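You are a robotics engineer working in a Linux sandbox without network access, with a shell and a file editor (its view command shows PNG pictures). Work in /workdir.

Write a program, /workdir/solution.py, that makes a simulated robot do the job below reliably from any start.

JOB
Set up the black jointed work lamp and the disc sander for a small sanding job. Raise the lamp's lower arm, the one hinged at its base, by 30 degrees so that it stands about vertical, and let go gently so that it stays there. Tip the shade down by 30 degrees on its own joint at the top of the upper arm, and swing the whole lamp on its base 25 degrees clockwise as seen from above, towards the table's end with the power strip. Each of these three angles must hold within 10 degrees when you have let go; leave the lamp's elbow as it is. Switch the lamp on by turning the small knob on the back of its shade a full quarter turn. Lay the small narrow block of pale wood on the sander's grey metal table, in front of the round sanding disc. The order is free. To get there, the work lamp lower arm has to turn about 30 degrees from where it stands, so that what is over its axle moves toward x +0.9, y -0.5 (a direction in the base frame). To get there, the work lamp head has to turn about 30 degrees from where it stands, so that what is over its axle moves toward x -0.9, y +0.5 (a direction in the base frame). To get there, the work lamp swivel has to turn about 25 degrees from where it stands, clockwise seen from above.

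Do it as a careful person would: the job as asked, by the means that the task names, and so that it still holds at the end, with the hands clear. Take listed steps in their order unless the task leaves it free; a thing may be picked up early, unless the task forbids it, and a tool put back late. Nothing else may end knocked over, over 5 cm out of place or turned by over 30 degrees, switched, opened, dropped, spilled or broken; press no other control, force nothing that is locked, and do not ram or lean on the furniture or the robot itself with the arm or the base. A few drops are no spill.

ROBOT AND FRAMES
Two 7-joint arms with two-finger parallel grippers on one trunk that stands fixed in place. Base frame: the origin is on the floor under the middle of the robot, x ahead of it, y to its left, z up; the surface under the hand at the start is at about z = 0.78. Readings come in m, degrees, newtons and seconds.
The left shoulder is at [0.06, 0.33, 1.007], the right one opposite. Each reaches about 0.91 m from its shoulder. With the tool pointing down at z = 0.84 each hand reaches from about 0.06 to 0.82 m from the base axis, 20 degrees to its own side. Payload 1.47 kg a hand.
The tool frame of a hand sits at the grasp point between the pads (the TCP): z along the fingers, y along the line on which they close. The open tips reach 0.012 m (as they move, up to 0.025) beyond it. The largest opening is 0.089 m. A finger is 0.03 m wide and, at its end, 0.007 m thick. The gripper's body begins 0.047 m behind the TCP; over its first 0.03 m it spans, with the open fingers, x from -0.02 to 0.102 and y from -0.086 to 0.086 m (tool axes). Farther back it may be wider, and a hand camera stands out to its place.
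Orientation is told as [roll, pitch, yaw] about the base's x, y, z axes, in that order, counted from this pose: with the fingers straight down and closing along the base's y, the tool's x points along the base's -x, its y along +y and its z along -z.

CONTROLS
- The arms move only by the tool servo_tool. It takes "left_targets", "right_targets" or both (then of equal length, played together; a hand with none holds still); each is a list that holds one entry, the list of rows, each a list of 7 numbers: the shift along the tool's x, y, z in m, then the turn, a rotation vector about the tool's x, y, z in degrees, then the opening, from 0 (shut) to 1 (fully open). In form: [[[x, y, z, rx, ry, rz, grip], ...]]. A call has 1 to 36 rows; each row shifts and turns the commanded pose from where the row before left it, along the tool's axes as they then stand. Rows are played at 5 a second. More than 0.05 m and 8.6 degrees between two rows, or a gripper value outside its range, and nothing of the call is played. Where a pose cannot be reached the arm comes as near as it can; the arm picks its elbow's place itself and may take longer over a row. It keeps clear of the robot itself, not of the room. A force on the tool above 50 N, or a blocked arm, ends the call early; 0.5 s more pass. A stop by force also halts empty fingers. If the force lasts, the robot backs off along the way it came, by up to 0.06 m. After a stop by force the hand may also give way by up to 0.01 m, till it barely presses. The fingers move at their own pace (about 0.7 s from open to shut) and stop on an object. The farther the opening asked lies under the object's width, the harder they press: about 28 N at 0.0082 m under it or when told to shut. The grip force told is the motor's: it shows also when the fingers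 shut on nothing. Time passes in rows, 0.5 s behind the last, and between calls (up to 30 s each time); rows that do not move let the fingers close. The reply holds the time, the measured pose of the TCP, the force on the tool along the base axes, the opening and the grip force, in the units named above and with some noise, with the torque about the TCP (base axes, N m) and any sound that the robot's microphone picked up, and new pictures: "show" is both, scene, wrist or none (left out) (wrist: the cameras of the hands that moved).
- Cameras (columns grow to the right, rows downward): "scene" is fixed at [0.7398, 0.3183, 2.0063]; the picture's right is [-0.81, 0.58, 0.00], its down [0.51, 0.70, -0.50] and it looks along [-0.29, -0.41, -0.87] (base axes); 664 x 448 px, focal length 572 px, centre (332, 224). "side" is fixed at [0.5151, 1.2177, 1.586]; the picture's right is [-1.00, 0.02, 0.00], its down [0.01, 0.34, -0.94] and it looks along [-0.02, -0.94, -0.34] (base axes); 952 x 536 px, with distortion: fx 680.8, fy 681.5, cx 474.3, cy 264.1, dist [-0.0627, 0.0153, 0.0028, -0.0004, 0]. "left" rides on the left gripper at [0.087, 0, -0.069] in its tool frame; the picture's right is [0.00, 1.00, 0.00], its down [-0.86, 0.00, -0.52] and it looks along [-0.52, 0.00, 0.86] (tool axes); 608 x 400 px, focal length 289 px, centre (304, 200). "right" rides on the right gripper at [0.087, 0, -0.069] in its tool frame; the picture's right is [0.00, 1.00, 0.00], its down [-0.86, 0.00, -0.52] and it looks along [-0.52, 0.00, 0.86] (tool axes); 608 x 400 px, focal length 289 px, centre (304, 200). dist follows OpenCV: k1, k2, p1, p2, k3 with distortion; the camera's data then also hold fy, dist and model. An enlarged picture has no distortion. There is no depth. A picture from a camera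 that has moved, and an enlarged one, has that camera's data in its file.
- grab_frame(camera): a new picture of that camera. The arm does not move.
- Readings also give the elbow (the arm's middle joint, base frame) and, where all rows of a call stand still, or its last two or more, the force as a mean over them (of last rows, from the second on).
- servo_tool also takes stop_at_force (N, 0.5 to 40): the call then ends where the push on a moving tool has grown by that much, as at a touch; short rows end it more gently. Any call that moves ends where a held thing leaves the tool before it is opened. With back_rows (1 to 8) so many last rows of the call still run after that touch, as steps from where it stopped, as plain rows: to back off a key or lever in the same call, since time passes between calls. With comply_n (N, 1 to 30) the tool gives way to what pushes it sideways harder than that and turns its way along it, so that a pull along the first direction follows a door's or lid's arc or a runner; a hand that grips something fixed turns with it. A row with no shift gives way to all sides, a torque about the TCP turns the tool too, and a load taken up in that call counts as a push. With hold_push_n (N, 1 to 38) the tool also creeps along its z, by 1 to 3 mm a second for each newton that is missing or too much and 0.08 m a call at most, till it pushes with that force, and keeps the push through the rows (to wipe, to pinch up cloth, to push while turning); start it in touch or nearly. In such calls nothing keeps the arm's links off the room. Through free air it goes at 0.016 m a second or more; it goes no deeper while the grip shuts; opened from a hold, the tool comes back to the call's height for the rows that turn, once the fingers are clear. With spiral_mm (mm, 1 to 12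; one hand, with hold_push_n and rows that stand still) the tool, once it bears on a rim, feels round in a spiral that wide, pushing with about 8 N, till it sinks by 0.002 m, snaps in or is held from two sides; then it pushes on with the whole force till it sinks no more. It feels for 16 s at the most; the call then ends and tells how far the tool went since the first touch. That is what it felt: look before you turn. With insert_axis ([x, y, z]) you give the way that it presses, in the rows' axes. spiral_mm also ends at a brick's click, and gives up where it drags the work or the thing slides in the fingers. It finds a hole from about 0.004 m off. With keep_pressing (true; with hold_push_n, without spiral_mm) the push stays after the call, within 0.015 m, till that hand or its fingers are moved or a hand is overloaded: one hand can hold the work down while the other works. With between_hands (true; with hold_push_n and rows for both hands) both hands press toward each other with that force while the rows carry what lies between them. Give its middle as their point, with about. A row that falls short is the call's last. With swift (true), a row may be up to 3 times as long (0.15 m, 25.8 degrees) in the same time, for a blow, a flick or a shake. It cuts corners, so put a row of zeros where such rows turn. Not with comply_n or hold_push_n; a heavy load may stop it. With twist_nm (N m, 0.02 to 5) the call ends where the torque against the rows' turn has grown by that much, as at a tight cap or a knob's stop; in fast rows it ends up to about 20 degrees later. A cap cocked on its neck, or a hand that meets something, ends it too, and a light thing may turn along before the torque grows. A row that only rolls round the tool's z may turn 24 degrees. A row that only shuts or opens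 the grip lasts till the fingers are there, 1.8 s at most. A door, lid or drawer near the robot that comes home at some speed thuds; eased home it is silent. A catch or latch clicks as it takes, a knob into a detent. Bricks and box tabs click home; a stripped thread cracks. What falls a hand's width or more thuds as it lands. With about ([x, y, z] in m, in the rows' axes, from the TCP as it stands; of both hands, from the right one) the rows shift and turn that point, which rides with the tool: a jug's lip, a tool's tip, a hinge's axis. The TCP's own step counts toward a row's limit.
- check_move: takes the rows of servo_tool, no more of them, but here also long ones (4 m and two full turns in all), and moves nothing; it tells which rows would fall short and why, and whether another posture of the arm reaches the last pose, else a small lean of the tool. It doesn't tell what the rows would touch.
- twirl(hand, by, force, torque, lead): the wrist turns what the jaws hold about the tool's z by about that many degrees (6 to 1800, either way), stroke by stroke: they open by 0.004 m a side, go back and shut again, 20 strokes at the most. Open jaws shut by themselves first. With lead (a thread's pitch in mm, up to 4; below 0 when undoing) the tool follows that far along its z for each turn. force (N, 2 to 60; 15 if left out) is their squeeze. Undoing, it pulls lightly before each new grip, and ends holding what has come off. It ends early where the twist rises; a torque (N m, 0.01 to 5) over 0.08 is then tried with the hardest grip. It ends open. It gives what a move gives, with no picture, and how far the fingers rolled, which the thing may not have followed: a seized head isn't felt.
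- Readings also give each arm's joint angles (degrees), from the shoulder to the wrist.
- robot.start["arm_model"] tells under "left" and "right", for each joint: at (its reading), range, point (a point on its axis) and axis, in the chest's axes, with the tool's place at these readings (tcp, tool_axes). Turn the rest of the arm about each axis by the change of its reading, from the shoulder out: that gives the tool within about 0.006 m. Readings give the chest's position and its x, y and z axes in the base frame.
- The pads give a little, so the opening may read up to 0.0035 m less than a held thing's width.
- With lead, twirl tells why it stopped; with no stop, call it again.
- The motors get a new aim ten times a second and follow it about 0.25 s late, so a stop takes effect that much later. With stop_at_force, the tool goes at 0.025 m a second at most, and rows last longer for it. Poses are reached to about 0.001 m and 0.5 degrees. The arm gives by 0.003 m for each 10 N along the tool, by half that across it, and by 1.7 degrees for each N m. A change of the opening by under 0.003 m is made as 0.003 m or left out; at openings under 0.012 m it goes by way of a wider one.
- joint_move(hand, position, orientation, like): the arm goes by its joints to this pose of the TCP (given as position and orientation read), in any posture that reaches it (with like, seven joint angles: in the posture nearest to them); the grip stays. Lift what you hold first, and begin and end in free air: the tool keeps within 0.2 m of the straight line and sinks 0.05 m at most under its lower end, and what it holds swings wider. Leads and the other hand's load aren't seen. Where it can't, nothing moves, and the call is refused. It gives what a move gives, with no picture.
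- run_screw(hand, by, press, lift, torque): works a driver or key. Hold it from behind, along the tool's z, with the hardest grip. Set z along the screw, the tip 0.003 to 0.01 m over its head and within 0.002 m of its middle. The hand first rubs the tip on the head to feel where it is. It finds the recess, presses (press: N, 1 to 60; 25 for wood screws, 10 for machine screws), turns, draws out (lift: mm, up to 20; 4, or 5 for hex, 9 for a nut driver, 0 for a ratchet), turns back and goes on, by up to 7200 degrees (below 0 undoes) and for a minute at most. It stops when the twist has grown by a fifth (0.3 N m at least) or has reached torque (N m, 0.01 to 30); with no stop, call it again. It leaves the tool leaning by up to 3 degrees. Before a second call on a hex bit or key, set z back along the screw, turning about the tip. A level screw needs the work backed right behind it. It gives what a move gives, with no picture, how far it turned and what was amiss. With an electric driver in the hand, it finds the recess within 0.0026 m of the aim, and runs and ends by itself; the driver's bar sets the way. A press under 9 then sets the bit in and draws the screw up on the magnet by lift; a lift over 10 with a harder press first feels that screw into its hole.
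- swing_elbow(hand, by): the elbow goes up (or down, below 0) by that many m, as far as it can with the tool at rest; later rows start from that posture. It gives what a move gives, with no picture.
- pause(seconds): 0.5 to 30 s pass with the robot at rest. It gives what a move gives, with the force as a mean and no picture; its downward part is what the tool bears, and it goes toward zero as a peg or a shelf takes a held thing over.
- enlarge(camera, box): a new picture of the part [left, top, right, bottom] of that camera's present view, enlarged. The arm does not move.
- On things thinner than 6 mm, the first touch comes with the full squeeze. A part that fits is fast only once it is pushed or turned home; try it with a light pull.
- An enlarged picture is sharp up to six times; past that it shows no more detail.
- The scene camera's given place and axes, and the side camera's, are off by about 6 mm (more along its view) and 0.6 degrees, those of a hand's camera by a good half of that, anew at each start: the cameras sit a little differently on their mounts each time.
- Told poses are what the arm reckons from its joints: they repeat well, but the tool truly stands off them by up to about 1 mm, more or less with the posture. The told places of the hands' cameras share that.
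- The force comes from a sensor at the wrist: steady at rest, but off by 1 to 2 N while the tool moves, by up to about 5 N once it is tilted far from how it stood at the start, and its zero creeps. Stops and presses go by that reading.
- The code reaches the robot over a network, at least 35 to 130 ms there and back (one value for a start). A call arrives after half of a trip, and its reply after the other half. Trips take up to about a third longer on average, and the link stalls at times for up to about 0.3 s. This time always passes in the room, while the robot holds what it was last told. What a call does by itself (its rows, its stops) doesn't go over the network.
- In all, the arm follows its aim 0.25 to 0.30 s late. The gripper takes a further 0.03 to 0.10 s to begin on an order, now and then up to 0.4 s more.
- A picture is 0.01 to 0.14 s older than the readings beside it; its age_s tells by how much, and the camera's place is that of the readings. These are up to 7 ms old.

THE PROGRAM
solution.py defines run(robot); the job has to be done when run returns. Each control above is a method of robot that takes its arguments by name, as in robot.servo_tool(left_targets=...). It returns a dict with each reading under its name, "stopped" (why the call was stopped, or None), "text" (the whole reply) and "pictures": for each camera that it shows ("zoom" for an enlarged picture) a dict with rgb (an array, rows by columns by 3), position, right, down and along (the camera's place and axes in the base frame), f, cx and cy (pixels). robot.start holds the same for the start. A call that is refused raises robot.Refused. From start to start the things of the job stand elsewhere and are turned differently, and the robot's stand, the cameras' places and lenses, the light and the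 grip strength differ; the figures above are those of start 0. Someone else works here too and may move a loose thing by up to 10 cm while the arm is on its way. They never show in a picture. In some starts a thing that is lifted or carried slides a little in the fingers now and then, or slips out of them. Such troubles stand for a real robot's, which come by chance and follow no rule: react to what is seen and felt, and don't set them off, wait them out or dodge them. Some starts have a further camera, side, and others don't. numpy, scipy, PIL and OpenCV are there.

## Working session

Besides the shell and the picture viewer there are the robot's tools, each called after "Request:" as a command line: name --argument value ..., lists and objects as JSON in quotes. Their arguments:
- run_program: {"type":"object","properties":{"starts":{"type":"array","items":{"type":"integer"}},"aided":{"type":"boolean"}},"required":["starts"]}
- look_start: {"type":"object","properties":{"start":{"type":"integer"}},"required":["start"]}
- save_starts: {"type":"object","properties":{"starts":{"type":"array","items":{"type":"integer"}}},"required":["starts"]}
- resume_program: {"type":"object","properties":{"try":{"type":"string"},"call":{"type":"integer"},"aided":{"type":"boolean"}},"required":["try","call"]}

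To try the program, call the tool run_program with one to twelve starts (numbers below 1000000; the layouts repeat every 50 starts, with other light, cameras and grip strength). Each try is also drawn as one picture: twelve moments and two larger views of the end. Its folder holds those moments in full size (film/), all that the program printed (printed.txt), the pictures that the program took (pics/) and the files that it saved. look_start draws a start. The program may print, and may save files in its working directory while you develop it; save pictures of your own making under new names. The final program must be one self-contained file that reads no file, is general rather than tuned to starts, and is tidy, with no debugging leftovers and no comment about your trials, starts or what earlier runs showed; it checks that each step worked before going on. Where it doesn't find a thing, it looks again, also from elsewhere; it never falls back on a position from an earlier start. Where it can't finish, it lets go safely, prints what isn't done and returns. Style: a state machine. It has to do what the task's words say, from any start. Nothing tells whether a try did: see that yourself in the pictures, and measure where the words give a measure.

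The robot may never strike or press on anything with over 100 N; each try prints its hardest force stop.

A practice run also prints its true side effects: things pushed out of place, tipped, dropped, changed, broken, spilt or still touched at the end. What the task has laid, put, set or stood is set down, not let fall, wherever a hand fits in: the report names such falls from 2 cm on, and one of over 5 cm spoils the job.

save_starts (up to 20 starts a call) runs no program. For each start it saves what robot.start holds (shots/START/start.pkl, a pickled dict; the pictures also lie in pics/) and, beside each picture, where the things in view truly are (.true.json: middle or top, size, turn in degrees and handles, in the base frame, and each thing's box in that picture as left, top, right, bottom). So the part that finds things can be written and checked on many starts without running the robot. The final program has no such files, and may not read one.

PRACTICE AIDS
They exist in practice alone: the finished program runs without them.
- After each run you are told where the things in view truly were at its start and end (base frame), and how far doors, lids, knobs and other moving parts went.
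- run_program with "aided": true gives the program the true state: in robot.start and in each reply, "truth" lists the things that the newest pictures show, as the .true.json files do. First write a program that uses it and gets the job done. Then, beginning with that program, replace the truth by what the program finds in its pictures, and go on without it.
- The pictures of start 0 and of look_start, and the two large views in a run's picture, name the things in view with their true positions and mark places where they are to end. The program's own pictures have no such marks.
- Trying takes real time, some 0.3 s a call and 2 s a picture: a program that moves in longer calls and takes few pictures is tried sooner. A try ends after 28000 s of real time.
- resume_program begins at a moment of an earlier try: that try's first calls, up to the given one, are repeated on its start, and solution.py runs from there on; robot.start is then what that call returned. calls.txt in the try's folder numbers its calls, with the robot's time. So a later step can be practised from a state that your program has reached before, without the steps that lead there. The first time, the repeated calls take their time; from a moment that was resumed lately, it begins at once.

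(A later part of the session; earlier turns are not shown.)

```bash
cd /workdir; sed -n '/== find_block/,$p' runs/011_start10/log.txt | cut -c1-230
```

```text
== find_block
   . jo r t 122.4 [ 0.504 -0.425  1.47 ] F [-1.0, -2.1, -0.5] T [-0.06, -0.03, 0.26] o 0.0884 [-14 -24 -17 104 -90 -31  63]  
   . jo r t 124.0 [ 0.523 -0.484  1.493] F [-0.2, -0.7, -0.6] T [-0.06, -0.07, 0.11] o 0.0884 [-15 -24 -13 105 -74 -10  24]  
   . jo r t 126.4 [ 0.526 -0.54   1.466] F [-0.1, -0.6, -0.2] T [-0.02, -0.01, 0.1] o 0.0884 [-12 -24 -12 106 -60  11 -14]  
   . jo r t 128.1 [ 0.52  -0.565  1.393] F [0.1, -0.3, -0.4] T [-0.02, -0.03, 0.03] o 0.0884 [-12 -24  -8 108 -45  32 -53]  
   . jo r t 129.7 [ 0.499 -0.545  1.297] F [0.5, -0.3, -0.7] T [-0.03, 0.0, -0.01] o 0.0884 [-11 -25  -5 109 -30  52 -91]  
   . jo r t 131.3 [ 0.457 -0.478  1.207] F [0.3, 0.9, -0.3] T [-0.11, 0.03, -0.03] o 0.0884 [  -9  -25   -4  110  -16   73 -129]  
   . jo r t 132.8 [ 0.391 -0.381  1.149] F [0.0, 0.0, -0.2] T [-0.01, 0.02, 0.0] o 0.0884 [  -6  -26   -2  111   -1   94 -168]  
   . se r t 134.3 [ 0.391 -0.381  1.149] F [0.2, 0.0, -0.5] T [-0.01, 0.03, 0.0] o 0.0884 [  -6  -25   -2  111   -1   94 -168]  
   . se r t 135.3 [ 0.391 -0.381  1.149] F [-0.2, -0.1, -0.7] T [0.01, -0.03, 0.0] o 0.0884 [  -6  -25   -2  111   -1   94 -168]  
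  block (array([  0.502,  -0.452,   0.782, 155.19 ]), 0.94) [0.506, -0.452, 0.793]
== pick_block
   . se r t 136.9 [ 0.392 -0.383  1.149] F [0.0, -0.1, -0.3] T [0.01, 0.0, 0.0] o 0.0884 [  -6  -25   -2  111    0   94 -168]  
   . jo r t 138.4 [ 0.392 -0.383  1.149] F [0.0, 0.0, -0.3] T [-0.01, 0.01, 0.0] o 0.0884 [  -8  -25   -1  111    0   94 -133]  
   . jo r t 140.0 [ 0.392 -0.383  1.149] F [-0.2, -0.2, -0.6] T [0.04, -0.03, 0.0] o 0.0884 [ -5 -25  -3 111  -1  94 -97]  
   . jo r t 141.5 [ 0.392 -0.383  1.15 ] F [0.1, 0.1, -0.3] T [-0.02, 0.01, 0.0] o 0.0884 [ -6 -25  -2 111  -1  94 -61]  
   . jo r t 143.0 [ 0.392 -0.383  1.149] F [0.1, -0.1, -0.8] T [0.0, 0.01, 0.0] o 0.0884 [ -6 -25  -2 111   0  94 -26]  
   . jo r t 144.6 [ 0.392 -0.383  1.149] F [0.1, 0.3, -0.8] T [-0.05, 0.02, 0.0] o 0.0884 [ -6 -25  -2 111  -1  94  10]  
   . se r t 147.0 [ 0.501 -0.451  0.919] F [0.2, 0.2, -0.4] T [-0.03, 0.02, 0.0] o 0.0516 [ -9   1  -6 124   0  56   9]  
   . se r t 148.4 [ 0.501 -0.451  0.92 ] F [0.4, 0.0, -0.2] T [0.0, 0.06, 0.0] o 0.0516 [ -9   1  -6 124   0  55   9]  
  block (array([  0.508,  -0.453,   0.784, 155.159]), 0.96) [0.506, -0.452, 0.793]
   . se r t 149.9 [ 0.508 -0.452  0.862] F [0.5, 0.1, -0.8] T [-0.01, 0.08, 0.0] o 0.0516 [ -9   7  -6 127   1  46   9]  
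   . se r t 151.4 [ 0.508 -0.452  0.863] F [0.3, 0.1, -0.7] T [-0.01, 0.04, 0.0] o 0.0516 [ -9   7  -6 127   1  46   9]  
  block (array([  0.508,  -0.452,   0.784, 154.976]), 0.98) [0.506, -0.452, 0.793]
   . se r t 152.7 [ 0.508 -0.453  0.847] F [0.3, 0.3, -0.2] T [-0.05, 0.05, 0.0] o 0.0516 [ -9   9  -6 128   1  43   9]  
   . se r t 154.7 [ 0.508 -0.453  0.813] F [0.0, -0.3, -0.5] T [0.04, 0.0, 0.0] o 0.0516 [-10  13  -6 129   3  38   8]  
   . se r t 156.6 [ 0.508 -0.452  0.812] F [0.0, -0.3, -0.3] T [0.06, -0.01, 0.0] o 0.0283 [-10  13  -6 129   3  38   8]  
   . se r t 158.0 [ 0.508 -0.452  0.862] F [-0.1, 0.5, -0.7] T [-0.08, -0.02, 0.0] o 0.0283 [ -9   7  -6 127   1  46   9]  
   . se r t 159.4 [ 0.508 -0.452  0.862] F [0.1, 0.5, -0.5] T [-0.07, 0.02, -0.01] o 0.0283 [ -9   7  -6 127   1  46   9]  
== place_block
   . se r t 161.2 [ 0.396 -0.453  0.932] F [0.0, 0.6, -1.1] T [-0.08, -0.01, 0.0] o 0.0283 [-11 -20  -8 142  -3  57   8]  
   . jo r t 162.7 [ 0.396 -0.453  0.933] F [0.4, -0.1, -0.5] T [0.02, 0.07, 0.0] o 0.0283 [-16 -19  -4 142  -1  57  40]  
   . jo r t 164.2 [ 0.396 -0.452  0.934] F [0.2, 0.2, -0.5] T [-0.03, 0.03, 0.0] o 0.0283 [-21 -20   1 142   1  57  73]  
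   . jo r t 165.7 [ 0.396 -0.452  0.934] F [-0.1, 0.2, -1.0] T [-0.03, -0.02, 0.0] o 0.0283 [-24 -20   4 142   2  57 106]  
   . jo r t 167.2 [ 0.396 -0.452  0.933] F [-0.1, 0.5, -1.0] T [-0.07, -0.01, 0.0] o 0.0283 [-27 -20   6 143   3  57 139]  
   . jo r t 168.6 [ 0.396 -0.452  0.932] F [0.2, -0.1, -0.5] T [0.01, 0.04, 0.0] o 0.0283 [-32 -20  11 143   5  57 171]  
   . se r t 172.7 [0.4   0.012 0.931] F [0.1, 0.0, -1.1] T [-0.02, 0.01, 0.0] o 0.0283 [ -78 -101   56  110   89  126  175]  
place_block: the right hand fell short
   . se r t 174.1 [0.4   0.012 0.932] F [0.1, 0.0, -0.9] T [-0.01, 0.02, 0.0] o 0.0283 [ -78 -101   56  110   89  125  175]  
   . se r t 177.7 [ 0.398 -0.29   0.963] F [0.0, 0.4, -0.6] T [-0.06, 0.01, 0.0] o 0.0283 [-94 -93  54 134  65 117 142]  
   . se r t 182.7 [ 0.397 -0.291  0.849] F [0.2, 0.0, -0.5] T [-0.01, 0.03, 0.01] o 0.0 [-84 -97  72 145  79 106 145] stopped in row 5 (right hand): the held thing left the tool; the commanded pose is now the measured one 
   . se r t 184.5 [ 0.397 -0.291  0.849] F [0.1, 0.3, -0.4] T [-0.04, 0.02, 0.01] o 0.0516 [-84 -97  72 145  79 106 145]  
   . se r t 186.1 [ 0.397 -0.291  0.919] F [-0.1, 0.5, -0.3] T [-0.07, 0.0, -0.01] o 0.0516 [-88 -92  61 139  68 110 144]  
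== find_block
   . jo r t 187.9 [ 0.385 -0.245  0.979] F [0.5, 0.2, -0.5] T [-0.03, 0.07, 0.0] o 0.0516 [-76 -81  54 136  59 106 106]  
   . jo r t 189.5 [ 0.364 -0.221  1.037] F [0.3, -0.1, -0.8] T [0.03, 0.03, 0.0] o 0.0516 [-71 -77  46 132  53 108  65]  
   . jo r t 191.1 [ 0.343 -0.22   1.089] F [-0.2, 0.2, -0.8] T [-0.01, -0.04, -0.01] o 0.0516 [-56 -65  38 129  42 102  28]  
   . jo r t 192.7 [ 0.33  -0.237  1.13 ] F [0.1, 0.1, -0.8] T [0.0, 0.02, 0.0] o 0.0516 [-50 -59  31 125  35 103 -13]  
   . jo r t 194.2 [ 0.328 -0.267  1.157] F [-0.1, 0.0, -1.1] T [0.01, -0.02, 0.0] o 0.0516 [-36 -49  22 122  24  99 -49]  
   . jo r t 196.0 [ 0.339 -0.305  1.169] F [0.2, 0.8, -0.3] T [-0.12, 0.02, -0.02] o 0.0516 [-32 -42  17 118  18  99 -92]  
   . jo r t 197.7 [ 0.361 -0.345  1.165] F [0.1, 0.4, -0.4] T [-0.04, 0.03, 0.0] o 0.0516 [ -20  -34    8  115    9   96 -130]  
   . jo r t 199.3 [ 0.391 -0.382  1.149] F [0.6, 0.4, -0.3] T [-0.07, 0.09, 0.01] o 0.0516 [  -8  -25   -1  111    0   94 -168]  
   . se r t 201.2 [ 0.391 -0.382  1.149] F [0.4, 0.3, -0.4] T [-0.03, 0.07, 0.0] o 0.0888 [  -8  -25   -1  111    0   94 -168]  
   . se r t 202.2 [ 0.391 -0.382  1.15 ] F [0.2, 0.4, -0.5] T [-0.05, 0.04, 0.0] o 0.0888 [  -8  -25   -1  111    0   94 -168]  
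  block (array([  0.397,  -0.282,   0.782, 171.008]), 0.96) [0.397, -0.282, 0.793]
== pick_block
   . se r t 204.6 [ 0.392 -0.382  1.149] F [0.0, 0.1, -0.6] T [-0.02, 0.0, 0.0] o 0.0888 [  -8  -25   -1  111    0   94 -168]  
   . jo r t 205.5 [ 0.391 -0.382  1.149] F [0.0, 0.5, -0.6] T [-0.07, 0.01, 0.0] o 0.0888 [  -7  -26   -2  112   -1   93 -162]  
   . se r t 207.9 [ 0.397 -0.281  0.92 ] F [-0.1, 0.0, -0.3] T [0.01, 0.0, -0.01] o 0.0516 [   4  -22    4  147    2   56 -165]  
   . se r t 209.4 [ 0.397 -0.281  0.92 ] F [0.1, 0.3, -0.5] T [-0.04, 0.03, 0.01] o 0.0516 [   4  -22    4  147    2   56 -165]  
  block (array([  0.394,  -0.283,   0.786, 172.058]), 0.98) [0.397, -0.282, 0.793]
   . se r t 211.0 [ 0.395 -0.283  0.864] F [0.1, 0.6, -0.6] T [-0.09, 0.01, 0.01] o 0.0516 [   4  -16    4  152    2   44 -165]  
   . se r t 212.4 [ 0.395 -0.284  0.864] F [0.2, 0.3, -0.9] T [-0.04, 0.04, 0.0] o 0.0516 [   4  -16    4  152    2   44 -165]  
  block (array([  0.394,  -0.283,   0.785, 172.522]), 0.98) [0.397, -0.282, 0.793]
   . se r t 213.8 [ 0.395 -0.283  0.849] F [0.4, 0.4, -0.4] T [-0.05, 0.07, 0.01] o 0.0516 [   4  -14    4  153    1   41 -166]  
   . se r t 215.8 [ 0.394 -0.283  0.813] F [0.1, 0.1, -0.7] T [0.0, 0.02, 0.01] o 0.0516 [   5   -8    4  155    1   33 -165]  
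   . se r t 217.7 [ 0.394 -0.282  0.813] F [0.5, 0.1, -0.6] T [-0.01, 0.08, 0.01] o 0.0283 [   5   -9    4  156    0   33 -165]  
   . se r t 219.1 [ 0.395 -0.284  0.864] F [-0.8, -0.1, 2.4] T [-0.03, 0.12, 0.0] o 0.0289 [   2  -16    6  152    2   44 -167]  
   . se r t 220.5 [ 0.395 -0.284  0.864] F [0.9, 0.2, 0.1] T [-0.06, 0.04, -0.01] o 0.0289 [   2  -16    6  152    2   44 -167]  
== place_block
   . se r t 221.8 [ 0.396 -0.292  0.932] F [0.2, 0.2, -0.6] T [-0.03, 0.04, 0.0] o 0.0289 [   2  -24    4  146    2   58 -168]  
   . jo r t 222.8 [ 0.396 -0.292  0.932] F [0.5, 0.6, -1.3] T [-0.09, 0.07, 0.01] o 0.0289 [   7  -23    0  146    0   58 -158]  
   . se r t 226.0 [0.412 0.043 0.933] F [0.0, 0.1, -0.6] T [0.0, -0.01, 0.0] o 0.0 [  26   10   22  111   -4   59 -130] stopped in row 13 (right hand): the held thing left the tool; the commanded pose is now the measured one 
place_block: stopped in row 13 (right hand): the held thing left the tool; the commanded pose is now the measured one
   . se r t 227.5 [0.412 0.043 0.932] F [0.4, 0.0, -0.4] T [0.01, 0.07, 0.0] o 0.0 [  26   10   22  111   -4   59 -130]  
   . se r t 229.3 [0.412 0.043 0.932] F [0.2, -0.2, -0.5] T [0.03, 0.04, 0.0] o 0.052 [  26   10   22  111   -4   59 -130]  
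   . se r t 230.7 [0.413 0.043 1.004] F [0.1, 0.2, -0.9] T [-0.03, 0.03, 0.01] o 0.052 [  26    7   22  103   -3   70 -131]  
== find_block
   . se r t 233.8 [ 0.396 -0.292  0.963] F [0.0, 0.1, -0.6] T [-0.01, 0.01, 0.0] o 0.052 [   9  -26   -2  142   -1   63 -158]  
   . jo r t 235.4 [ 0.391 -0.382  1.15 ] F [0.0, 0.4, -0.3] T [-0.05, 0.01, 0.0] o 0.052 [  -6  -25   -2  111   -1   94 -168]  
   . se r t 237.2 [ 0.391 -0.382  1.15 ] F [-0.4, 0.1, -0.2] T [-0.02, -0.04, 0.01] o 0.0888 [  -6  -25   -2  111   -1   94 -168]  
   . se r t 238.3 [ 0.392 -0.381  1.149] F [-0.1, 0.3, -0.6] T [-0.04, -0.01, 0.0] o 0.0888 [  -6  -25   -2  112   -1   94 -168]  
  block (array([ 0.297, -0.295,  0.782, 86.309]), 0.72) [0.405, -0.057, 0.794]
== pick_block
   . se r t 239.9 [ 0.392 -0.382  1.149] F [0.4, 0.8, -0.8] T [-0.11, 0.07, 0.0] o 0.0888 [  -6  -25   -2  111   -1   94 -168]  
   . jo r t 241.3 [ 0.392 -0.382  1.149] F [0.0, 0.3, -0.5] T [-0.04, 0.01, 0.0] o 0.0888 [  -7  -25   -1  111    0   94 -138]  
   . jo r t 242.8 [ 0.392 -0.382  1.149] F [-0.2, 0.1, -0.6] T [-0.02, -0.03, 0.0] o 0.0888 [  -8  -25    0  111    0   94 -109]  
   . jo r t 244.2 [ 0.391 -0.382  1.149] F [-0.4, 0.5, -0.6] T [-0.07, -0.05, 0.0] o 0.0888 [ -5 -25  -3 111  -1  94 -78]  
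   . se r t 246.6 [ 0.296 -0.296  0.92 ] F [0.3, 0.2, -0.6] T [-0.01, 0.05, 0.0] o 0.052 [  4 -47   4 163   3  65 -81]  
   . se r t 248.1 [ 0.296 -0.296  0.92 ] F [0.2, 0.0, -0.7] T [0.01, 0.03, 0.0] o 0.052 [  4 -47   4 163   3  65 -81]  
  block (array([ 0.388, -0.384,  0.782, -0.679]), 0.72) [0.405, -0.057, 0.794]
== pick_block
   . se r t 251.0 [ 0.392 -0.383  1.149] F [-0.1, -0.1, -0.5] T [0.02, -0.02, 0.0] o 0.052 [ -4 -25  -4 111  -2  94 -77]  
   . jo r t 252.5 [ 0.392 -0.383  1.149] F [0.2, 0.3, -0.6] T [-0.03, 0.03, 0.0] o 0.052 [ -3 -25  -4 111  -2  94 -43]  
   . jo r t 254.0 [ 0.392 -0.383  1.149] F [0.4, 0.3, -0.7] T [-0.04, 0.05, 0.01] o 0.052 [ -3 -25  -4 111  -2  94  -9]  
   . se r t 256.2 [ 0.387 -0.384  0.92 ] F [-0.1, 0.0, -0.4] T [-0.01, -0.01, 0.0] o 0.052 [ -4 -24  -5 148  -2  56  -7]  
   . se r t 257.7 [ 0.387 -0.384  0.92 ] F [0.2, 0.0, -0.8] T [0.01, 0.04, 0.0] o 0.052 [ -4 -24  -5 148  -2  56  -7]  
  block None [0.405, -0.057, 0.794]
pick_block: the block has gone
== find_block
   . se r t 260.4 [ 0.393 -0.383  1.149] F [0.4, 0.0, -0.5] T [0.01, 0.06, -0.01] o 0.052 [ -3 -25  -4 111  -2  94  -8]  
   . jo r t 262.0 [ 0.392 -0.383  1.149] F [0.1, -0.3, -0.6] T [0.05, 0.01, 0.0] o 0.052 [ -3 -25  -4 111  -2  94 -48]  
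   . jo r t 263.6 [ 0.392 -0.383  1.149] F [0.0, 0.1, -0.4] T [-0.01, 0.0, 0.0] o 0.052 [ -5 -25  -3 111  -1  94 -88]  
   . jo r t 265.3 [ 0.391 -0.382  1.149] F [0.4, 0.0, -0.6] T [0.02, 0.06, 0.0] o 0.052 [  -6  -25   -2  111   -1   94 -128]  
   . jo r t 266.9 [ 0.391 -0.382  1.149] F [-0.2, 0.1, -0.9] T [-0.01, -0.02, 0.0] o 0.052 [  -7  -25   -2  111   -1   94 -168]  
   . se r t 268.5 [ 0.391 -0.382  1.149] F [-0.2, 0.1, -0.6] T [-0.01, -0.03, 0.0] o 0.0888 [  -6  -25   -2  111   -1   94 -168]  
   . se r t 269.5 [ 0.391 -0.382  1.149] F [-0.2, 0.1, -0.6] T [-0.01, -0.03, 0.01] o 0.0888 [  -6  -25   -2  111   -1   94 -168]  
  block (array([ 0.297, -0.294,  0.782, 86.582]), 0.71) [0.405, -0.057, 0.794]
== pick_block
   . se r t 271.1 [ 0.391 -0.382  1.149] F [-0.3, 0.3, -0.7] T [-0.03, -0.04, 0.0] o 0.0888 [  -6  -25   -2  111   -1   94 -168]  
   . jo r t 272.6 [ 0.391 -0.382  1.149] F [0.1, -0.2, -0.7] T [0.03, 0.02, 0.0] o 0.0888 [  -7  -25   -1  111   -1   94 -138]  
   . jo r t 274.0 [ 0.391 -0.382  1.149] F [0.2, 0.2, -0.6] T [-0.01, 0.03, 0.0] o 0.0888 [  -8  -25    0  111    0   94 -109]  
   . jo r t 275.4 [ 0.391 -0.382  1.149] F [0.4, -0.3, -0.5] T [0.04, 0.05, 0.0] o 0.0888 [ -6 -25  -2 111  -1  94 -78]  
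   . se r t 277.8 [ 0.296 -0.294  0.919] F [0.0, 0.1, -0.6] T [-0.01, 0.01, 0.0] o 0.052 [  4 -47   5 163   4  64 -81]  
   . se r t 279.3 [ 0.296 -0.295  0.919] F [0.0, 0.1, -0.3] T [-0.01, 0.0, 0.0] o 0.052 [  4 -47   5 163   4  64 -81]  
  block (array([ 0.388, -0.384,  0.782, -1.052]), 0.74) [0.405, -0.057, 0.794]
Not done: lay the block on the sander's table
```

View /workdir/runs/011_start10/film.png

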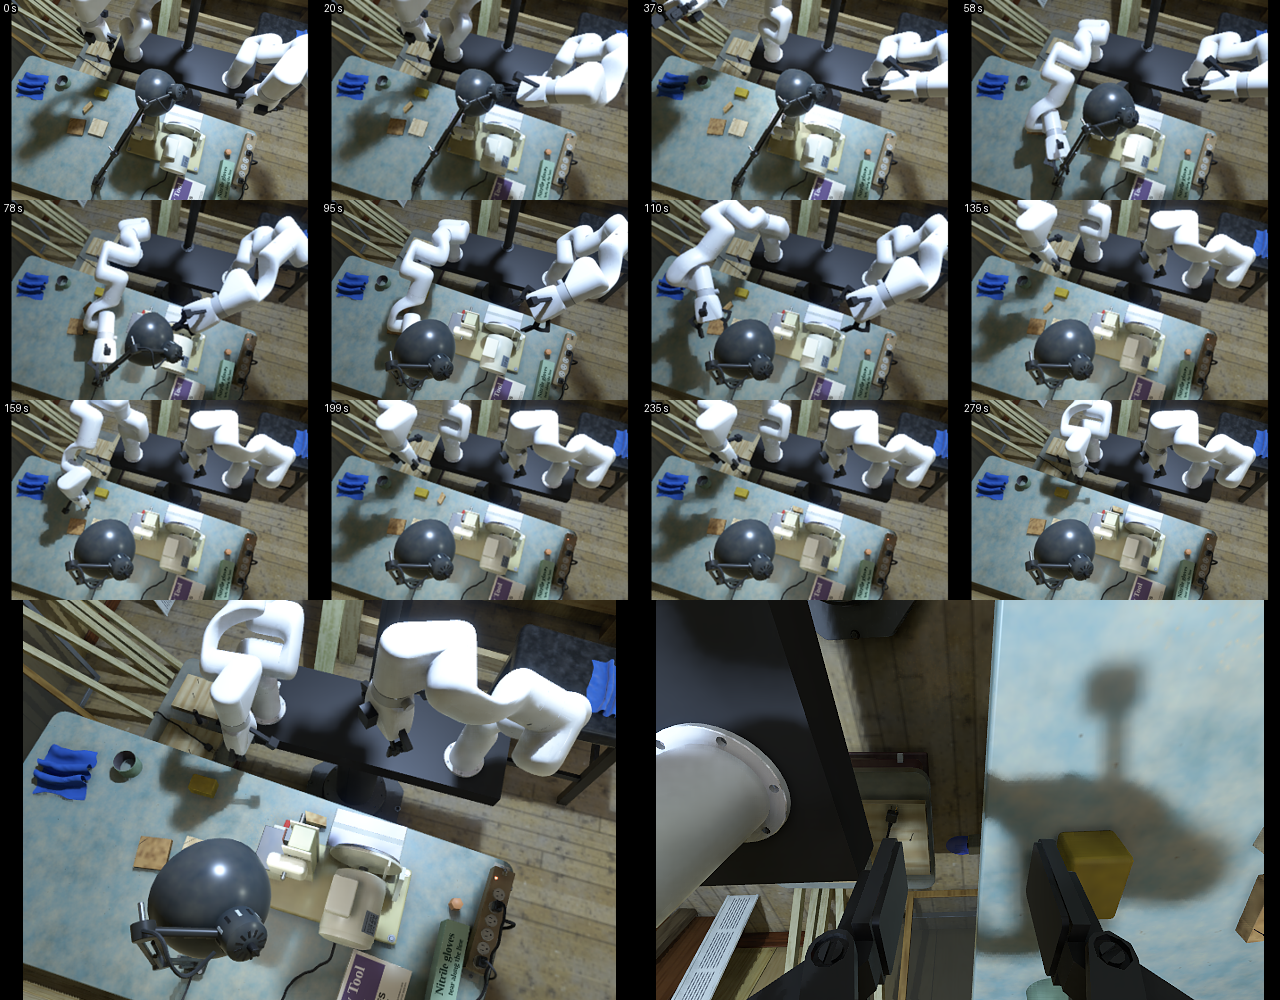

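```bash
cd /workdir; sed -n '/== find_block/,$p' runs/011_start5/log.txt | grep -v "jo r" | cut -c1-230
```

```text
== find_block
   . se r t 122.3 [ 0.4   -0.229  1.139] F [0.2, 0.0, 0.2] T [0.0, 0.03, 0.0] o 0.0888 [  18  -22   -1  110    0   92 -144]  
   . se r t 123.3 [ 0.399 -0.23   1.14 ] F [0.2, 0.0, -0.1] T [-0.01, 0.02, 0.0] o 0.0888 [  18  -22   -1  110    0   92 -144]  
  block (array([ 0.534, -0.432,  0.78 , 78.73 ]), 0.94) [0.534, -0.434, 0.793]
== pick_block
   . se r t 124.8 [ 0.4   -0.229  1.139] F [0.1, -0.1, 0.3] T [0.01, 0.01, 0.0] o 0.0888 [  18  -22   -1  110    0   92 -144]  
   . se r t 130.3 [ 0.535 -0.431  0.918] F [0.1, 0.2, 0.3] T [-0.04, 0.02, 0.0] o 0.0521 [  4   6 -16 118   2  56 -93]  
   . se r t 131.7 [ 0.535 -0.431  0.918] F [0.2, 0.2, 0.4] T [-0.03, 0.02, 0.0] o 0.0521 [  4   6 -16 118   2  56 -93]  
  block (array([ 0.538, -0.435,  0.782, 79.283]), 0.96) [0.534, -0.434, 0.793]
   . se r t 133.1 [ 0.538 -0.435  0.861] F [0.0, 0.0, 0.7] T [0.0, 0.0, 0.0] o 0.0521 [  2  12 -16 121   4  48 -95]  
   . se r t 134.4 [ 0.538 -0.435  0.861] F [0.0, -0.1, 0.2] T [0.02, 0.01, 0.0] o 0.0521 [  2  12 -16 121   4  47 -95]  
  block (array([ 0.537, -0.435,  0.782, 79.522]), 0.97) [0.534, -0.434, 0.793]
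   . se r t 135.6 [ 0.537 -0.435  0.844] F [0.1, 0.2, -0.1] T [-0.02, 0.03, 0.01] o 0.0521 [  2  14 -15 122   5  45 -95]  
   . se r t 137.6 [ 0.537 -0.435  0.809] F [0.0, 0.2, 0.1] T [-0.04, 0.0, -0.01] o 0.0521 [  2  18 -14 124   7  40 -97]  
   . se r t 139.3 [ 0.538 -0.435  0.81 ] F [0.0, 0.3, 0.2] T [-0.04, -0.01, 0.0] o 0.0283 [  2  18 -14 124   7  40 -97]  
   . se r t 140.7 [ 0.536 -0.434  0.86 ] F [0.2, -0.1, -0.4] T [0.02, 0.03, 0.0] o 0.0283 [  2  12 -15 122   4  47 -95]  
   . se r t 142.1 [ 0.537 -0.434  0.859] F [0.2, -0.1, -0.3] T [0.01, 0.03, 0.0] o 0.0283 [  2  12 -15 122   4  47 -95]  
== place_block
   . se r t 143.8 [ 0.407 -0.437  0.922] F [-0.2, 0.6, -0.3] T [-0.09, -0.04, 0.0] o 0.0283 [  0 -18 -16 142  -6  55 -92]  
place_block: stopped (right hand): the held thing left the tool; the commanded pose is now the measured one
   . se r t 156.0 [ 0.407 -0.435  0.922] F [-0.1, 0.3, 0.0] T [-0.04, -0.02, 0.0] o 0.0 [-36 -19  18 143   7  55 172]  
   . se r t 157.8 [ 0.407 -0.435  0.922] F [0.0, 0.3, 0.0] T [-0.04, -0.01, 0.0] o 0.0515 [-36 -19  18 143   7  55 172]  
   . se r t 159.2 [ 0.407 -0.435  0.992] F [0.0, 0.4, -0.3] T [-0.07, -0.01, 0.0] o 0.0515 [-36 -23  17 134   7  68 172]  
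== find_block
   . se r t 173.3 [ 0.399 -0.229  1.139] F [-0.1, 0.6, 0.2] T [-0.09, -0.01, -0.01] o 0.0888 [  18  -22   -1  111    0   92 -144]  
   . se r t 174.3 [ 0.399 -0.229  1.139] F [-0.2, 0.5, 0.1] T [-0.08, -0.04, 0.0] o 0.0888 [  18  -22   -1  111    0   92 -144]  
  block (array([  0.396,  -0.428,   0.78 , 137.896]), 0.94) [0.395, -0.43, 0.793]
== pick_block
   . se r t 175.8 [ 0.401 -0.229  1.14 ] F [-0.3, -0.1, 0.2] T [0.01, -0.04, -0.01] o 0.0888 [  18  -22   -1  110    0   92 -144]  
   . se r t 179.4 [ 0.394 -0.428  0.918] F [-0.4, 0.6, 0.0] T [-0.07, -0.03, -0.01] o 0.0515 [   4  -22  -20  146   -8   55 -147]  
   . se r t 180.8 [ 0.394 -0.428  0.918] F [-0.1, 0.5, 0.1] T [-0.06, -0.02, -0.01] o 0.0515 [   4  -21  -20  145   -8   55 -147]  
  block (array([  0.398,  -0.427,   0.782, 139.131]), 0.96) [0.395, -0.43, 0.793]
   . se r t 182.1 [ 0.398 -0.427  0.86 ] F [-0.1, 0.2, 0.2] T [-0.02, -0.02, 0.0] o 0.0515 [   5  -14  -21  150   -8   43 -149]  
   . se r t 183.5 [ 0.398 -0.427  0.86 ] F [0.3, 0.2, 0.4] T [-0.02, 0.04, -0.01] o 0.0515 [   5  -14  -21  150   -8   43 -149]  
  block (array([  0.398,  -0.427,   0.783, 139.015]), 0.93) [0.395, -0.43, 0.793]
   . se r t 184.7 [ 0.398 -0.426  0.846] F [0.0, 0.4, 0.0] T [-0.07, 0.0, -0.01] o 0.0515 [   5  -12  -22  151   -6   40 -150]  
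   . se r t 186.6 [ 0.398 -0.427  0.81 ] F [0.0, 0.1, 0.5] T [-0.01, 0.0, 0.0] o 0.0515 [   6   -6  -23  153   -4   33 -152]  
   . se r t 188.2 [ 0.398 -0.427  0.81 ] F [-0.1, 0.2, 0.5] T [-0.02, -0.03, 0.0] o 0.0283 [   6   -6  -23  153   -4   33 -152]  
   . se r t 189.6 [ 0.398 -0.426  0.861] F [0.1, 0.2, -0.1] T [-0.03, 0.03, -0.01] o 0.0283 [   5  -14  -22  150   -7   44 -149]  
   . se r t 191.0 [ 0.398 -0.426  0.861] F [0.2, 0.1, 0.0] T [-0.01, 0.03, -0.02] o 0.0283 [   5  -14  -22  150   -7   44 -149]  
== place_block
   . se r t 192.1 [ 0.407 -0.425  0.923] F [0.2, 0.2, -0.2] T [-0.02, 0.04, -0.01] o 0.0283 [   5  -19  -20  143   -8   56 -148]  
   . se r t 208.3 [ 0.404 -0.012  0.921] F [0.0, -0.3, -0.1] T [0.05, 0.0, -0.01] o 0.0283 [ -79 -105   55  114   90  128  175]  
place_block: the right hand fell short
   . se r t 209.7 [ 0.404 -0.012  0.922] F [0.0, -0.3, -0.3] T [0.06, 0.0, 0.0] o 0.0283 [ -79 -104   55  114   90  128  175]  
   . se r t 211.3 [ 0.404 -0.139  0.953] F [0.3, 0.2, 0.0] T [-0.03, 0.05, -0.01] o 0.0283 [-81 -97  55 126  74 122 166]  
   . se r t 216.7 [ 0.404 -0.14   0.831] F [0.0, 0.2, 0.3] T [-0.01, 0.0, -0.01] o 0.0283 [-69 -97  76 136  85 105 170]  
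   . se r t 220.3 [ 0.404 -0.139  0.815] F [0.1, 0.1, 0.4] T [0.01, 0.02, 0.0] o 0.0283 [-68 -98  79 136  87 103 170] stopped in row 15 (right hand): the force on the tool changed by as much as was asked; the commanded pose now  
   . se r t 221.9 [ 0.404 -0.139  0.815] F [0.0, 0.1, 0.2] T [0.01, 0.01, -0.01] o 0.0521 [-68 -98  79 136  87 103 170]  
   . se r t 223.2 [ 0.404 -0.139  0.884] F [0.1, 0.3, 0.3] T [-0.02, 0.03, -0.01] o 0.0521 [-72 -93  68 133  77 108 169]  
== find_block
   . se r t 237.3 [ 0.4   -0.23   1.139] F [0.2, 0.2, 0.3] T [-0.02, 0.03, -0.01] o 0.0888 [  17  -22    0  110    0   92 -144]  
   . se r t 238.3 [ 0.4   -0.228  1.139] F [0.0, 0.0, 0.3] T [0.0, 0.0, -0.02] o 0.0888 [  17  -22    0  110    0   92 -144]  
  block (array([  0.401,  -0.135,   0.782, 164.853]), 0.95) [0.4, -0.139, 0.793]
== pick_block
   . se r t 239.8 [ 0.4  -0.23  1.14] F [0.1, 0.4, 0.4] T [-0.06, 0.02, -0.01] o 0.0888 [  17  -22    0  111    0   92 -144]  
   . se r t 242.9 [ 0.402 -0.135  0.92 ] F [0.5, 0.2, 0.5] T [-0.03, 0.07, 0.0] o 0.0521 [  23  -11    7  137    2   54 -137]  
   . se r t 244.3 [ 0.401 -0.136  0.92 ] F [-0.1, 0.0, 0.3] T [0.01, -0.01, -0.01] o 0.0521 [  23  -12    7  137    2   54 -137]  
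  block (array([  0.401,  -0.135,   0.783, 166.253]), 0.97) [0.4, -0.139, 0.793]
   . se r t 245.6 [ 0.401 -0.135  0.86 ] F [0.3, 0.0, 0.5] T [0.0, 0.04, -0.02] o 0.0521 [  23   -5    7  142    1   43 -137]  
   . se r t 247.0 [ 0.401 -0.135  0.861] F [0.1, 0.2, 0.2] T [-0.02, 0.03, -0.01] o 0.0521 [  23   -5    7  142    1   43 -137]  
  block (array([  0.401,  -0.135,   0.783, 166.623]), 0.98) [0.4, -0.139, 0.793]
   . se r t 248.2 [ 0.4   -0.135  0.846] F [0.4, -0.2, 0.3] T [0.03, 0.07, -0.02] o 0.0521 [  23   -4    7  143    0   40 -137]  
   . se r t 250.2 [ 0.401 -0.135  0.811] F [0.2, 0.1, 0.5] T [-0.01, 0.04, -0.02] o 0.0521 [  23    2    7  144    0   34 -137]  
   . se r t 251.9 [ 0.4   -0.135  0.811] F [0.2, 0.1, 0.4] T [-0.01, 0.04, -0.01] o 0.0283 [  23    2    7  144    0   34 -137]  
   . se r t 253.3 [ 0.401 -0.135  0.862] F [0.1, -0.1, 0.1] T [0.03, 0.0, -0.01] o 0.0283 [  22   -5    7  142    1   44 -138]  
   . se r t 254.7 [ 0.401 -0.136  0.861] F [0.0, 0.3, -0.1] T [-0.03, 0.01, -0.02] o 0.0283 [  22   -5    7  142    1   44 -138]  
== place_block
   . se r t 255.9 [ 0.404 -0.139  0.922] F [0.1, -0.1, 0.0] T [0.03, 0.02, -0.02] o 0.0283 [  22  -11    6  136    1   55 -139]  
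   . se r t 260.4 [0.436 0.25  0.922] F [0.3, -0.2, 0.0] T [0.04, 0.06, -0.02] o 0.0283 [  51   53   13   46  -10   82 -120]  
   . se r t 264.9 [0.436 0.251 0.903] F [0.0, 0.1, 0.7] T [0.0, 0.03, -0.01] o 0.0283 [  51   53   13   49  -11   78 -119] stopped in row 20 (right hand): the force on the tool changed by as much as was asked; the commanded pose n
   . se r t 266.3 [0.436 0.251 0.903] F [0.0, 0.0, 0.4] T [0.0, 0.01, -0.02] o 0.0283 [  51   53   13   50  -11   78 -119]  
   . se r t 268.1 [0.436 0.251 0.903] F [0.0, -0.1, 0.4] T [0.02, 0.02, -0.01] o 0.0521 [  51   53   13   50  -11   78 -119]  
   . se r t 270.2 [0.406 0.211 0.999] F [-0.2, 0.3, 0.4] T [-0.05, -0.01, -0.01] o 0.0521 [  49   37   15   60   -9   84 -119]  
   . se r t 272.0 [0.406 0.211 0.999] F [0.2, 0.3, 0.3] T [-0.03, 0.04, -0.02] o 0.0888 [  49   37   15   60   -9   84 -119]  
  block (array([ 0.439,  0.255,  0.872, -0.419]), 0.95) [0.437, 0.251, 0.885]
== finish
   . se r t 273.5 [0.402 0.16  0.953] F [0.1, -0.1, 0.4] T [0.02, 0.03, -0.02] o 0.0888 [  43   26   16   85   -8   70 -121]  
   . se r t 276.1 [ 0.403 -0.14   0.951] F [-0.3, 0.6, 0.0] T [-0.08, -0.03, -0.02] o 0.0888 [  24  -14    5  134    2   60 -138]  
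The job is done.
```

```bash
cd /workdir; sed -n '/== take_arm/,/== make_room/p' runs/011_start9/log.txt | cut -c1-200; grep -h "lamp \[" runs/011_start5/log.txt | cut -c1-200
```

```text
== take_arm
   . jo r t 33.0 [ 0.432 -0.377  1.28 ] F [-0.6, 0.4, 0.2] T [-0.05, -0.08, -0.03] o 0.0889 [  50  -38  -27  100  -32   92 -115]  
   . jo r t 34.5 [ 0.496 -0.432  1.366] F [-1.7, 1.1, 0.8] T [-0.05, -0.06, -0.08] o 0.0889 [ 38 -35 -25 100 -43  67 -80]  
   . jo r t 36.1 [ 0.519 -0.457  1.459] F [-2.1, 1.2, 1.9] T [0.08, 0.18, -0.07] o 0.0889 [ 29 -32 -24 101 -55  43 -43]  
   . jo r t 37.6 [ 0.519 -0.441  1.524] F [-1.6, 0.6, 1.8] T [0.11, 0.27, -0.04] o 0.0889 [ 20 -30 -23 102 -67  19  -7]  
   . jo r t 39.1 [ 0.51  -0.396  1.538] F [-1.8, 0.3, 2.5] T [0.06, 0.43, -0.03] o 0.0889 [ 10 -28 -21 102 -80  -5  30]  
   . jo r t 40.7 [ 0.496 -0.349  1.494] F [-0.8, -0.5, 2.5] T [-0.07, 0.38, 0.01] o 0.0889 [  3 -27 -22 103 -93 -27  66]  
   . jo r t 42.2 [ 0.462 -0.325  1.411] F [-1.0, -0.5, 2.0] T [-0.13, 0.28, -0.03] o 0.0889 [  -8  -24  -20  103 -106  -52  102]  
  lamp [ 0.919 -0.24   0.782 21.999  0.619 -0.55   0.532] sup 0.87 knob [0.521 0.065 1.283] TRUE [21.9, -0.0, -0.0, 0.2, 88.9] [0.521, 0.065, 1.284]
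   . jo r t 45.2 [ 0.559 -0.312  1.298] F [-0.8, -0.7, 2.3] T [-0.19, 0.26, -0.03] o 0.0889 [ -1  -3 -26 107 -88 -63  74]  
   . jo r t 46.8 [ 0.625 -0.294  1.172] F [-0.9, -0.8, 2.0] T [-0.19, 0.24, -0.02] o 0.0889 [ 13  17 -40 112 -70 -73  44]  
   . jo r t 48.2 [ 0.653 -0.281  1.055] F [-0.7, -1.3, 1.8] T [-0.14, 0.21, 0.05] o 0.0889 [ 24  36 -51 116 -54 -82  14]  
  lamp [ 0.919 -0.239  0.782 22.302  0.33  -0.372  0.281] sup 0.85 knob [0.521 0.064 1.284] TRUE [21.9, -0.0, -0.0, 0.2, 88.9] [0.521, 0.065, 1.284]
   . se r t 50.0 [ 0.775 -0.214  1.01 ] F [-0.2, -1.3, 2.2] T [-0.26, 0.26, 0.07] o 0.0889 [  8  66 -31  69 -40 -80  20]  
   . se r t 53.1 [ 0.819 -0.172  1.016] F [-0.3, -1.4, 2.0] T [-0.25, 0.23, 0.09] o 0.0889 [  5  75 -28  45 -42 -66  27]  
   . se r t 54.5 [ 0.819 -0.172  1.016] F [-0.4, -1.2, 2.1] T [-0.26, 0.24, 0.06] o 0.0889 [  5  75 -28  45 -42 -67  27]  
   . se r t 56.5 [ 0.818 -0.171  1.015] F [-3.8, -0.2, 2.0] T [-0.18, 0.16, -0.06] o 0.0336 [  5  75 -28  45 -42 -67  27]  
== swing_lamp
   . se r t 57.9 [ 0.829 -0.164  1.018] F [-14.5, 9.6, -7.4] T [-0.73, -0.22, -0.01] o 0.0339 [  6  73 -27  47 -41 -63  28]  
   . se r t 59.6 [ 0.846 -0.173  1.028] F [-13.3, 12.1, -9.0] T [-0.75, -0.14, 0.13] o 0.0339 [  6  73 -26  46 -41 -58  34]  
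   . se r t 61.0 [ 0.862 -0.181  1.036] F [-14.3, 11.1, -8.7] T [-0.71, -0.15, 0.07] o 0.0336 [  6  71 -25  47 -41 -53  36]  
   . se r t 62.3 [ 0.866 -0.178  1.036] F [-12.1, 9.5, -8.0] T [-0.62, 0.05, 0.0] o 0.0336 [ 10  67 -26  56 -33 -52  30]  
   . se r t 63.5 [ 0.87  -0.175  1.036] F [-10.8, 7.3, -6.7] T [-0.35, 0.2, -0.16] o 0.0336 [ 13  66 -27  61 -28 -50  25]  
   . se r t 64.8 [ 0.874 -0.172  1.036] F [-10.2, 3.8, -6.0] T [-0.39, 0.27, -0.11] o 0.0336 [ 16  65 -27  64 -22 -48  20]  
   . se r t 66.0 [ 0.879 -0.169  1.036] F [-6.4, 1.9, -5.9] T [-0.12, 0.5, -0.05] o 0.0336 [ 19  64 -28  65 -14 -46  15]  
   . se r t 66.8 [ 0.88  -0.169  1.036] F [-4.9, -0.7, -5.9] T [-0.06, 0.35, -0.05] o 0.0336 [ 19  64 -29  65 -13 -45  15]  
   . se r t 67.7 [ 0.88  -0.169  1.036] F [0.8, -1.2, -6.9] T [-0.03, 0.53, -0.17] o 0.0336 [ 20  65 -31  65 -13 -46  17]  
   . se r t 68.5 [ 0.88  -0.169  1.036] F [1.9, -2.3, -5.2] T [-0.1, 0.47, 0.03] o 0.0336 [ 20  65 -31  65 -12 -46  17]  
   . se r t 69.3 [ 0.88  -0.169  1.036] F [-1.3, -2.4, -1.5] T [-0.16, 0.63, -0.18] o 0.0336 [ 20  66 -31  65 -12 -46  17]  
  lamp [  0.919  -0.239   0.782  -3.634 -11.066  -0.7     0.811] sup 0.83 knob [0.748 0.123 1.374] TRUE [-4.2, -11.7, 0.1, 0.5, 89.1] [0.749, 0.121, 1.373]
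== tip_shade
   . se l t 73.4 [0.616 0.138 1.349] F [0.1, 0.0, 0.5] T [0.06, 0.0, -0.01] o 0.0 [109 -22 -81  79  13  56 -41]  
   . se l t 81.2 [0.646 0.09  1.252] F [-3.0, 2.9, 0.0] T [0.12, -0.03, 0.08] o 0.0 [118 -24 -88  92  13  40 -44]  
   . se l t 82.9 [0.605 0.151 1.301] F [-0.1, -0.9, 0.3] T [0.11, -0.03, 0.05] o 0.0 [ 94 -26 -68  94  11  49 -43]  
   . se l t 84.9 [0.605 0.152 1.301] F [-0.1, -0.6, -0.1] T [0.04, -0.05, 0.03] o 0.0889 [ 94 -26 -68  93  11  49 -44]  
  lamp [  0.919  -0.239   0.782  -4.099 -11.049  -0.568  30.257] sup 0.82 knob [0.756 0.116 1.306] TRUE [-4.6, -11.6, 0.2, 29.9, 89.3] [0.756, 0.115, 1.304]
== raise_arm
   . se r t 87.6 [ 0.883 -0.168  1.036] F [-9.6, 7.9, -3.7] T [-1.07, 0.12, -0.16] o 0.0343 [ 18  66 -30  63 -16 -45  20]  
   . se r t 89.5 [ 0.894 -0.183  1.042] F [-5.1, 17.6, -6.2] T [-0.71, 0.11, 0.0] o 0.0353 [ 14  66 -25  58 -22 -42  28]  
   . se r t 90.9 [ 0.903 -0.201  1.047] F [2.0, 20.6, -5.9] T [-0.74, 0.08, -0.01] o 0.0336 [ 10  66 -23  54 -26 -39  32]  
   . se r t 92.1 [ 0.909 -0.214  1.049] F [6.9, 22.2, -5.3] T [-0.95, 0.14, 0.05] o 0.0336 [  6  67 -19  49 -33 -36  40]  
   . se r t 93.3 [ 0.915 -0.225  1.05 ] F [10.8, 22.9, -4.0] T [-0.93, 0.15, -0.11] o 0.0336 [  2  70 -14  42 -42 -32  48]  
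   . se r t 94.1 [ 0.916 -0.226  1.051] F [9.8, 23.9, -4.3] T [-0.97, 0.17, -0.15] o 0.0336 [  2  70 -13  41 -44 -32  49]  
   . se r t 95.4 [ 0.917 -0.227  1.051] F [-13.2, 9.8, -2.8] T [-0.78, 0.12, -0.02] o 0.0336 [  0  72 -12  38 -46 -31  50]  
   . se r t 96.4 [ 0.917 -0.227  1.051] F [16.3, 5.7, 2.4] T [-0.71, 0.13, 0.03] o 0.0336 [  2  70 -14  42 -41 -32  48]  
   . se r t 97.4 [ 0.919 -0.228  1.051] F [-16.2, 0.5, -0.8] T [-0.58, 0.1, 0.03] o 0.0333 [  0  73 -11  36 -47 -30  50]  
   . se r t 98.4 [ 0.918 -0.228  1.051] F [22.3, 2.3, 3.9] T [-0.68, 0.15, 0.1] o 0.0336 [  2  70 -15  42 -41 -32  48]  
  lamp [  0.918  -0.24    0.782  -8.021 -30.465   1.415  29.908] sup 0.72 knob [ 0.862 -0.024  1.401] TRUE [-8.6, -30.1, 0.3, 30.2, 89.4] [0.861, -0.025, 1.401]
   . se r t 100.9 [ 0.915 -0.229  1.05 ] F [23.6, -1.4, 5.0] T [-0.35, 0.47, 0.12] o 0.0336 [ -1  72 -11  36 -50 -31  54]  
   . se r t 102.2 [ 0.913 -0.227  1.051] F [11.6, -3.6, 2.0] T [0.45, 0.48, -0.06] o 0.0333 [-17  78  47  40 -83 -18  30]  
   . se r t 103.0 [ 0.913 -0.226  1.051] F [1.0, -7.9, 2.7] T [0.32, 0.76, 0.29] o 0.0333 [-18  78  50  41 -83 -17  27]  
   . se r t 103.8 [ 0.913 -0.226  1.051] F [-4.8, -5.0, 3.0] T [0.31, 0.73, 0.21] o 0.0333 [-19  79  53  42 -82 -17  23]  
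   . se r t 104.6 [ 0.913 -0.226  1.051] F [12.0, -2.1, 3.9] T [0.35, 0.45, 0.03] o 0.0333 [-19  79  53  43 -82 -16  23]  
   . se r t 105.7 [ 0.915 -0.227  1.051] F [-14.5, -4.6, 0.7] T [0.4, 0.51, 0.09] o 0.0329 [-21  82  63  46 -80 -13  12]  
   . se r t 106.7 [ 0.913 -0.227  1.051] F [23.9, -0.9, 4.1] T [0.27, 0.68, 0.17] o 0.0329 [-18  78  50  42 -83 -17  27]  
  lamp [  0.918  -0.24    0.782 -11.454 -29.315   1.094  30.255] sup 0.72 knob [ 0.871 -0.012  1.397] TRUE [-12.0, -29.1, 0.4, 30.4, 89.5] [0.87, -0.013, 1.397]
   . se r t 109.2 [ 0.912 -0.227  1.051] F [4.6, -0.8, 2.3] T [0.35, 0.57, 0.01] o 0.0329 [-26  88  79  52 -78  -7  -7]  
   . se r t 110.4 [ 0.911 -0.227  1.051] F [5.9, -0.2, 4.1] T [0.35, 0.54, -0.05] o 0.0329 [-28  93  91  56 -72   0 -24]  
   . se r t 111.5 [ 0.91  -0.227  1.052] F [7.0, -0.3, 4.0] T [0.57, 0.4, -0.17] o 0.0329 [-28  96  98  58 -69   5 -34]  
   . se r t 112.3 [ 0.91  -0.227  1.052] F [10.1, 0.3, 5.5] T [0.51, 0.41, -0.21] o 0.0329 [-28  96  98  58 -69   5 -34]  
   . se r t 113.5 [ 0.91  -0.227  1.052] F [-5.8, -2.0, 3.1] T [0.63, 0.42, -0.27] o 0.0329 [-28  96  98  58 -69   5 -34]  
   . se r t 114.3 [ 0.91  -0.227  1.051] F [2.5, -1.9, 4.0] T [0.38, 0.49, -0.07] o 0.0329 [-28  96  98  58 -69   5 -34]  
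  lamp [  0.918  -0.24    0.782  -4.863 -28.915   0.735  30.667] sup 0.74 knob [ 0.844 -0.017  1.396] TRUE [-5.3, -29.0, 0.4, 30.5, 89.6] [0.843, -0.019, 1.396]
   . se r t 117.5 [ 0.91  -0.227  1.05 ] F [-0.8, -0.9, 2.2] T [-0.17, 0.28, 0.02] o 0.0889 [-29  96  98  58 -69   6 -35]  
   . se r t 119.0 [ 0.85  -0.264  1.052] F [-0.6, -0.1, 2.2] T [-0.17, 0.29, -0.06] o 0.0889 [-45  88  84  78 -78  -4 -14]  
== check_lamp
   . se r t 120.7 [ 0.754 -0.318  1.131] F [-0.5, -0.4, 1.7] T [-0.1, 0.19, -0.03] o 0.0889 [-70  68  92 101 -70  15  -2]  
   . jo r t 122.3 [ 0.755 -0.274  1.046] F [-0.6, 0.0, 1.3] T [-0.08, 0.13, -0.06] o 0.0889 [-51  36  53 103 -76  -8  28]  
   . jo r t 123.8 [ 0.684 -0.323  1.194] F [-1.0, -0.1, 1.4] T [-0.05, 0.12, -0.05] o 0.0889 [-32   6  15 102 -94 -30  69]  
   . jo r t 126.1 [ 0.462 -0.381  1.409] F [-1.4, 0.0, 2.2] T [-0.1, 0.33, -0.09] o 0.0889 [ -16  -24  -19  103 -105  -52  102]  
  lamp [  0.918  -0.24    0.781  -4.826 -28.985   0.777  30.674] sup 0.84 knob [ 0.844 -0.018  1.395] TRUE [-5.2, -29.0, 0.4, 30.5, 89.6] [0.843, -0.019, 1.395]
== make_room
  lamp [  0.872  -0.099   0.78  148.145   0.612  -0.12    0.155] 0.87 sander [0.436 0.251 0.869 0.47 ] 0.94
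  lamp [ 0.87  -0.096  0.778 21.965  0.509 -0.189 -0.239] sup 0.85 knob [0.472 0.21  1.279] TRUE [22.0, 0.0, 0.0, 0.0, 0.0] [0.47, 0.214, 1.284]
  lamp [ 0.867 -0.098  0.78  21.814  0.497 -0.232 -0.372] sup 0.83 knob [0.47  0.209 1.282] TRUE [22.0, 0.0, 0.0, 0.0, 0.0] [0.47, 0.214, 1.284]
  lamp [ 0.867 -0.097  0.781 21.724  0.443 -0.306  0.269] sup 0.88 knob [0.472 0.21  1.282] TRUE [22.0, -0.1, -0.0, 0.1, 89.1] [0.47, 0.214, 1.284]
  lamp [ 0.868 -0.094  0.78  21.816  0.146 -0.037  0.227] sup 0.84 knob [0.473 0.211 1.283] TRUE [22.0, -0.1, -0.0, 0.1, 89.1] [0.47, 0.214, 1.284]
  lamp [  0.867  -0.094   0.78   -4.518 -11.586  -0.197   0.475] sup 0.83 knob [0.704 0.268 1.374] TRUE [-4.8, -11.9, 0.1, 0.3, 89.3] [0.704, 0.271, 1.375]
  lamp [  0.867  -0.093   0.781  -4.383 -11.524  -0.278  29.776] sup 0.84 knob [0.708 0.261 1.307] TRUE [-4.4, -12.0, 0.2, 29.5, 89.5] [0.707, 0.262, 1.307]
  lamp [  0.867  -0.093   0.781  -5.016 -29.6    -0.047  30.16 ] sup 0.77 knob [0.798 0.121 1.401] TRUE [-5.5, -30.0, 0.3, 29.7, 89.6] [0.799, 0.123, 1.402]
  lamp [  0.867  -0.093   0.781  -5.277 -29.79    0.33   29.989] sup 0.89 knob [0.799 0.121 1.401] TRUE [-5.6, -30.0, 0.3, 29.7, 89.6] [0.8, 0.123, 1.402]
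```

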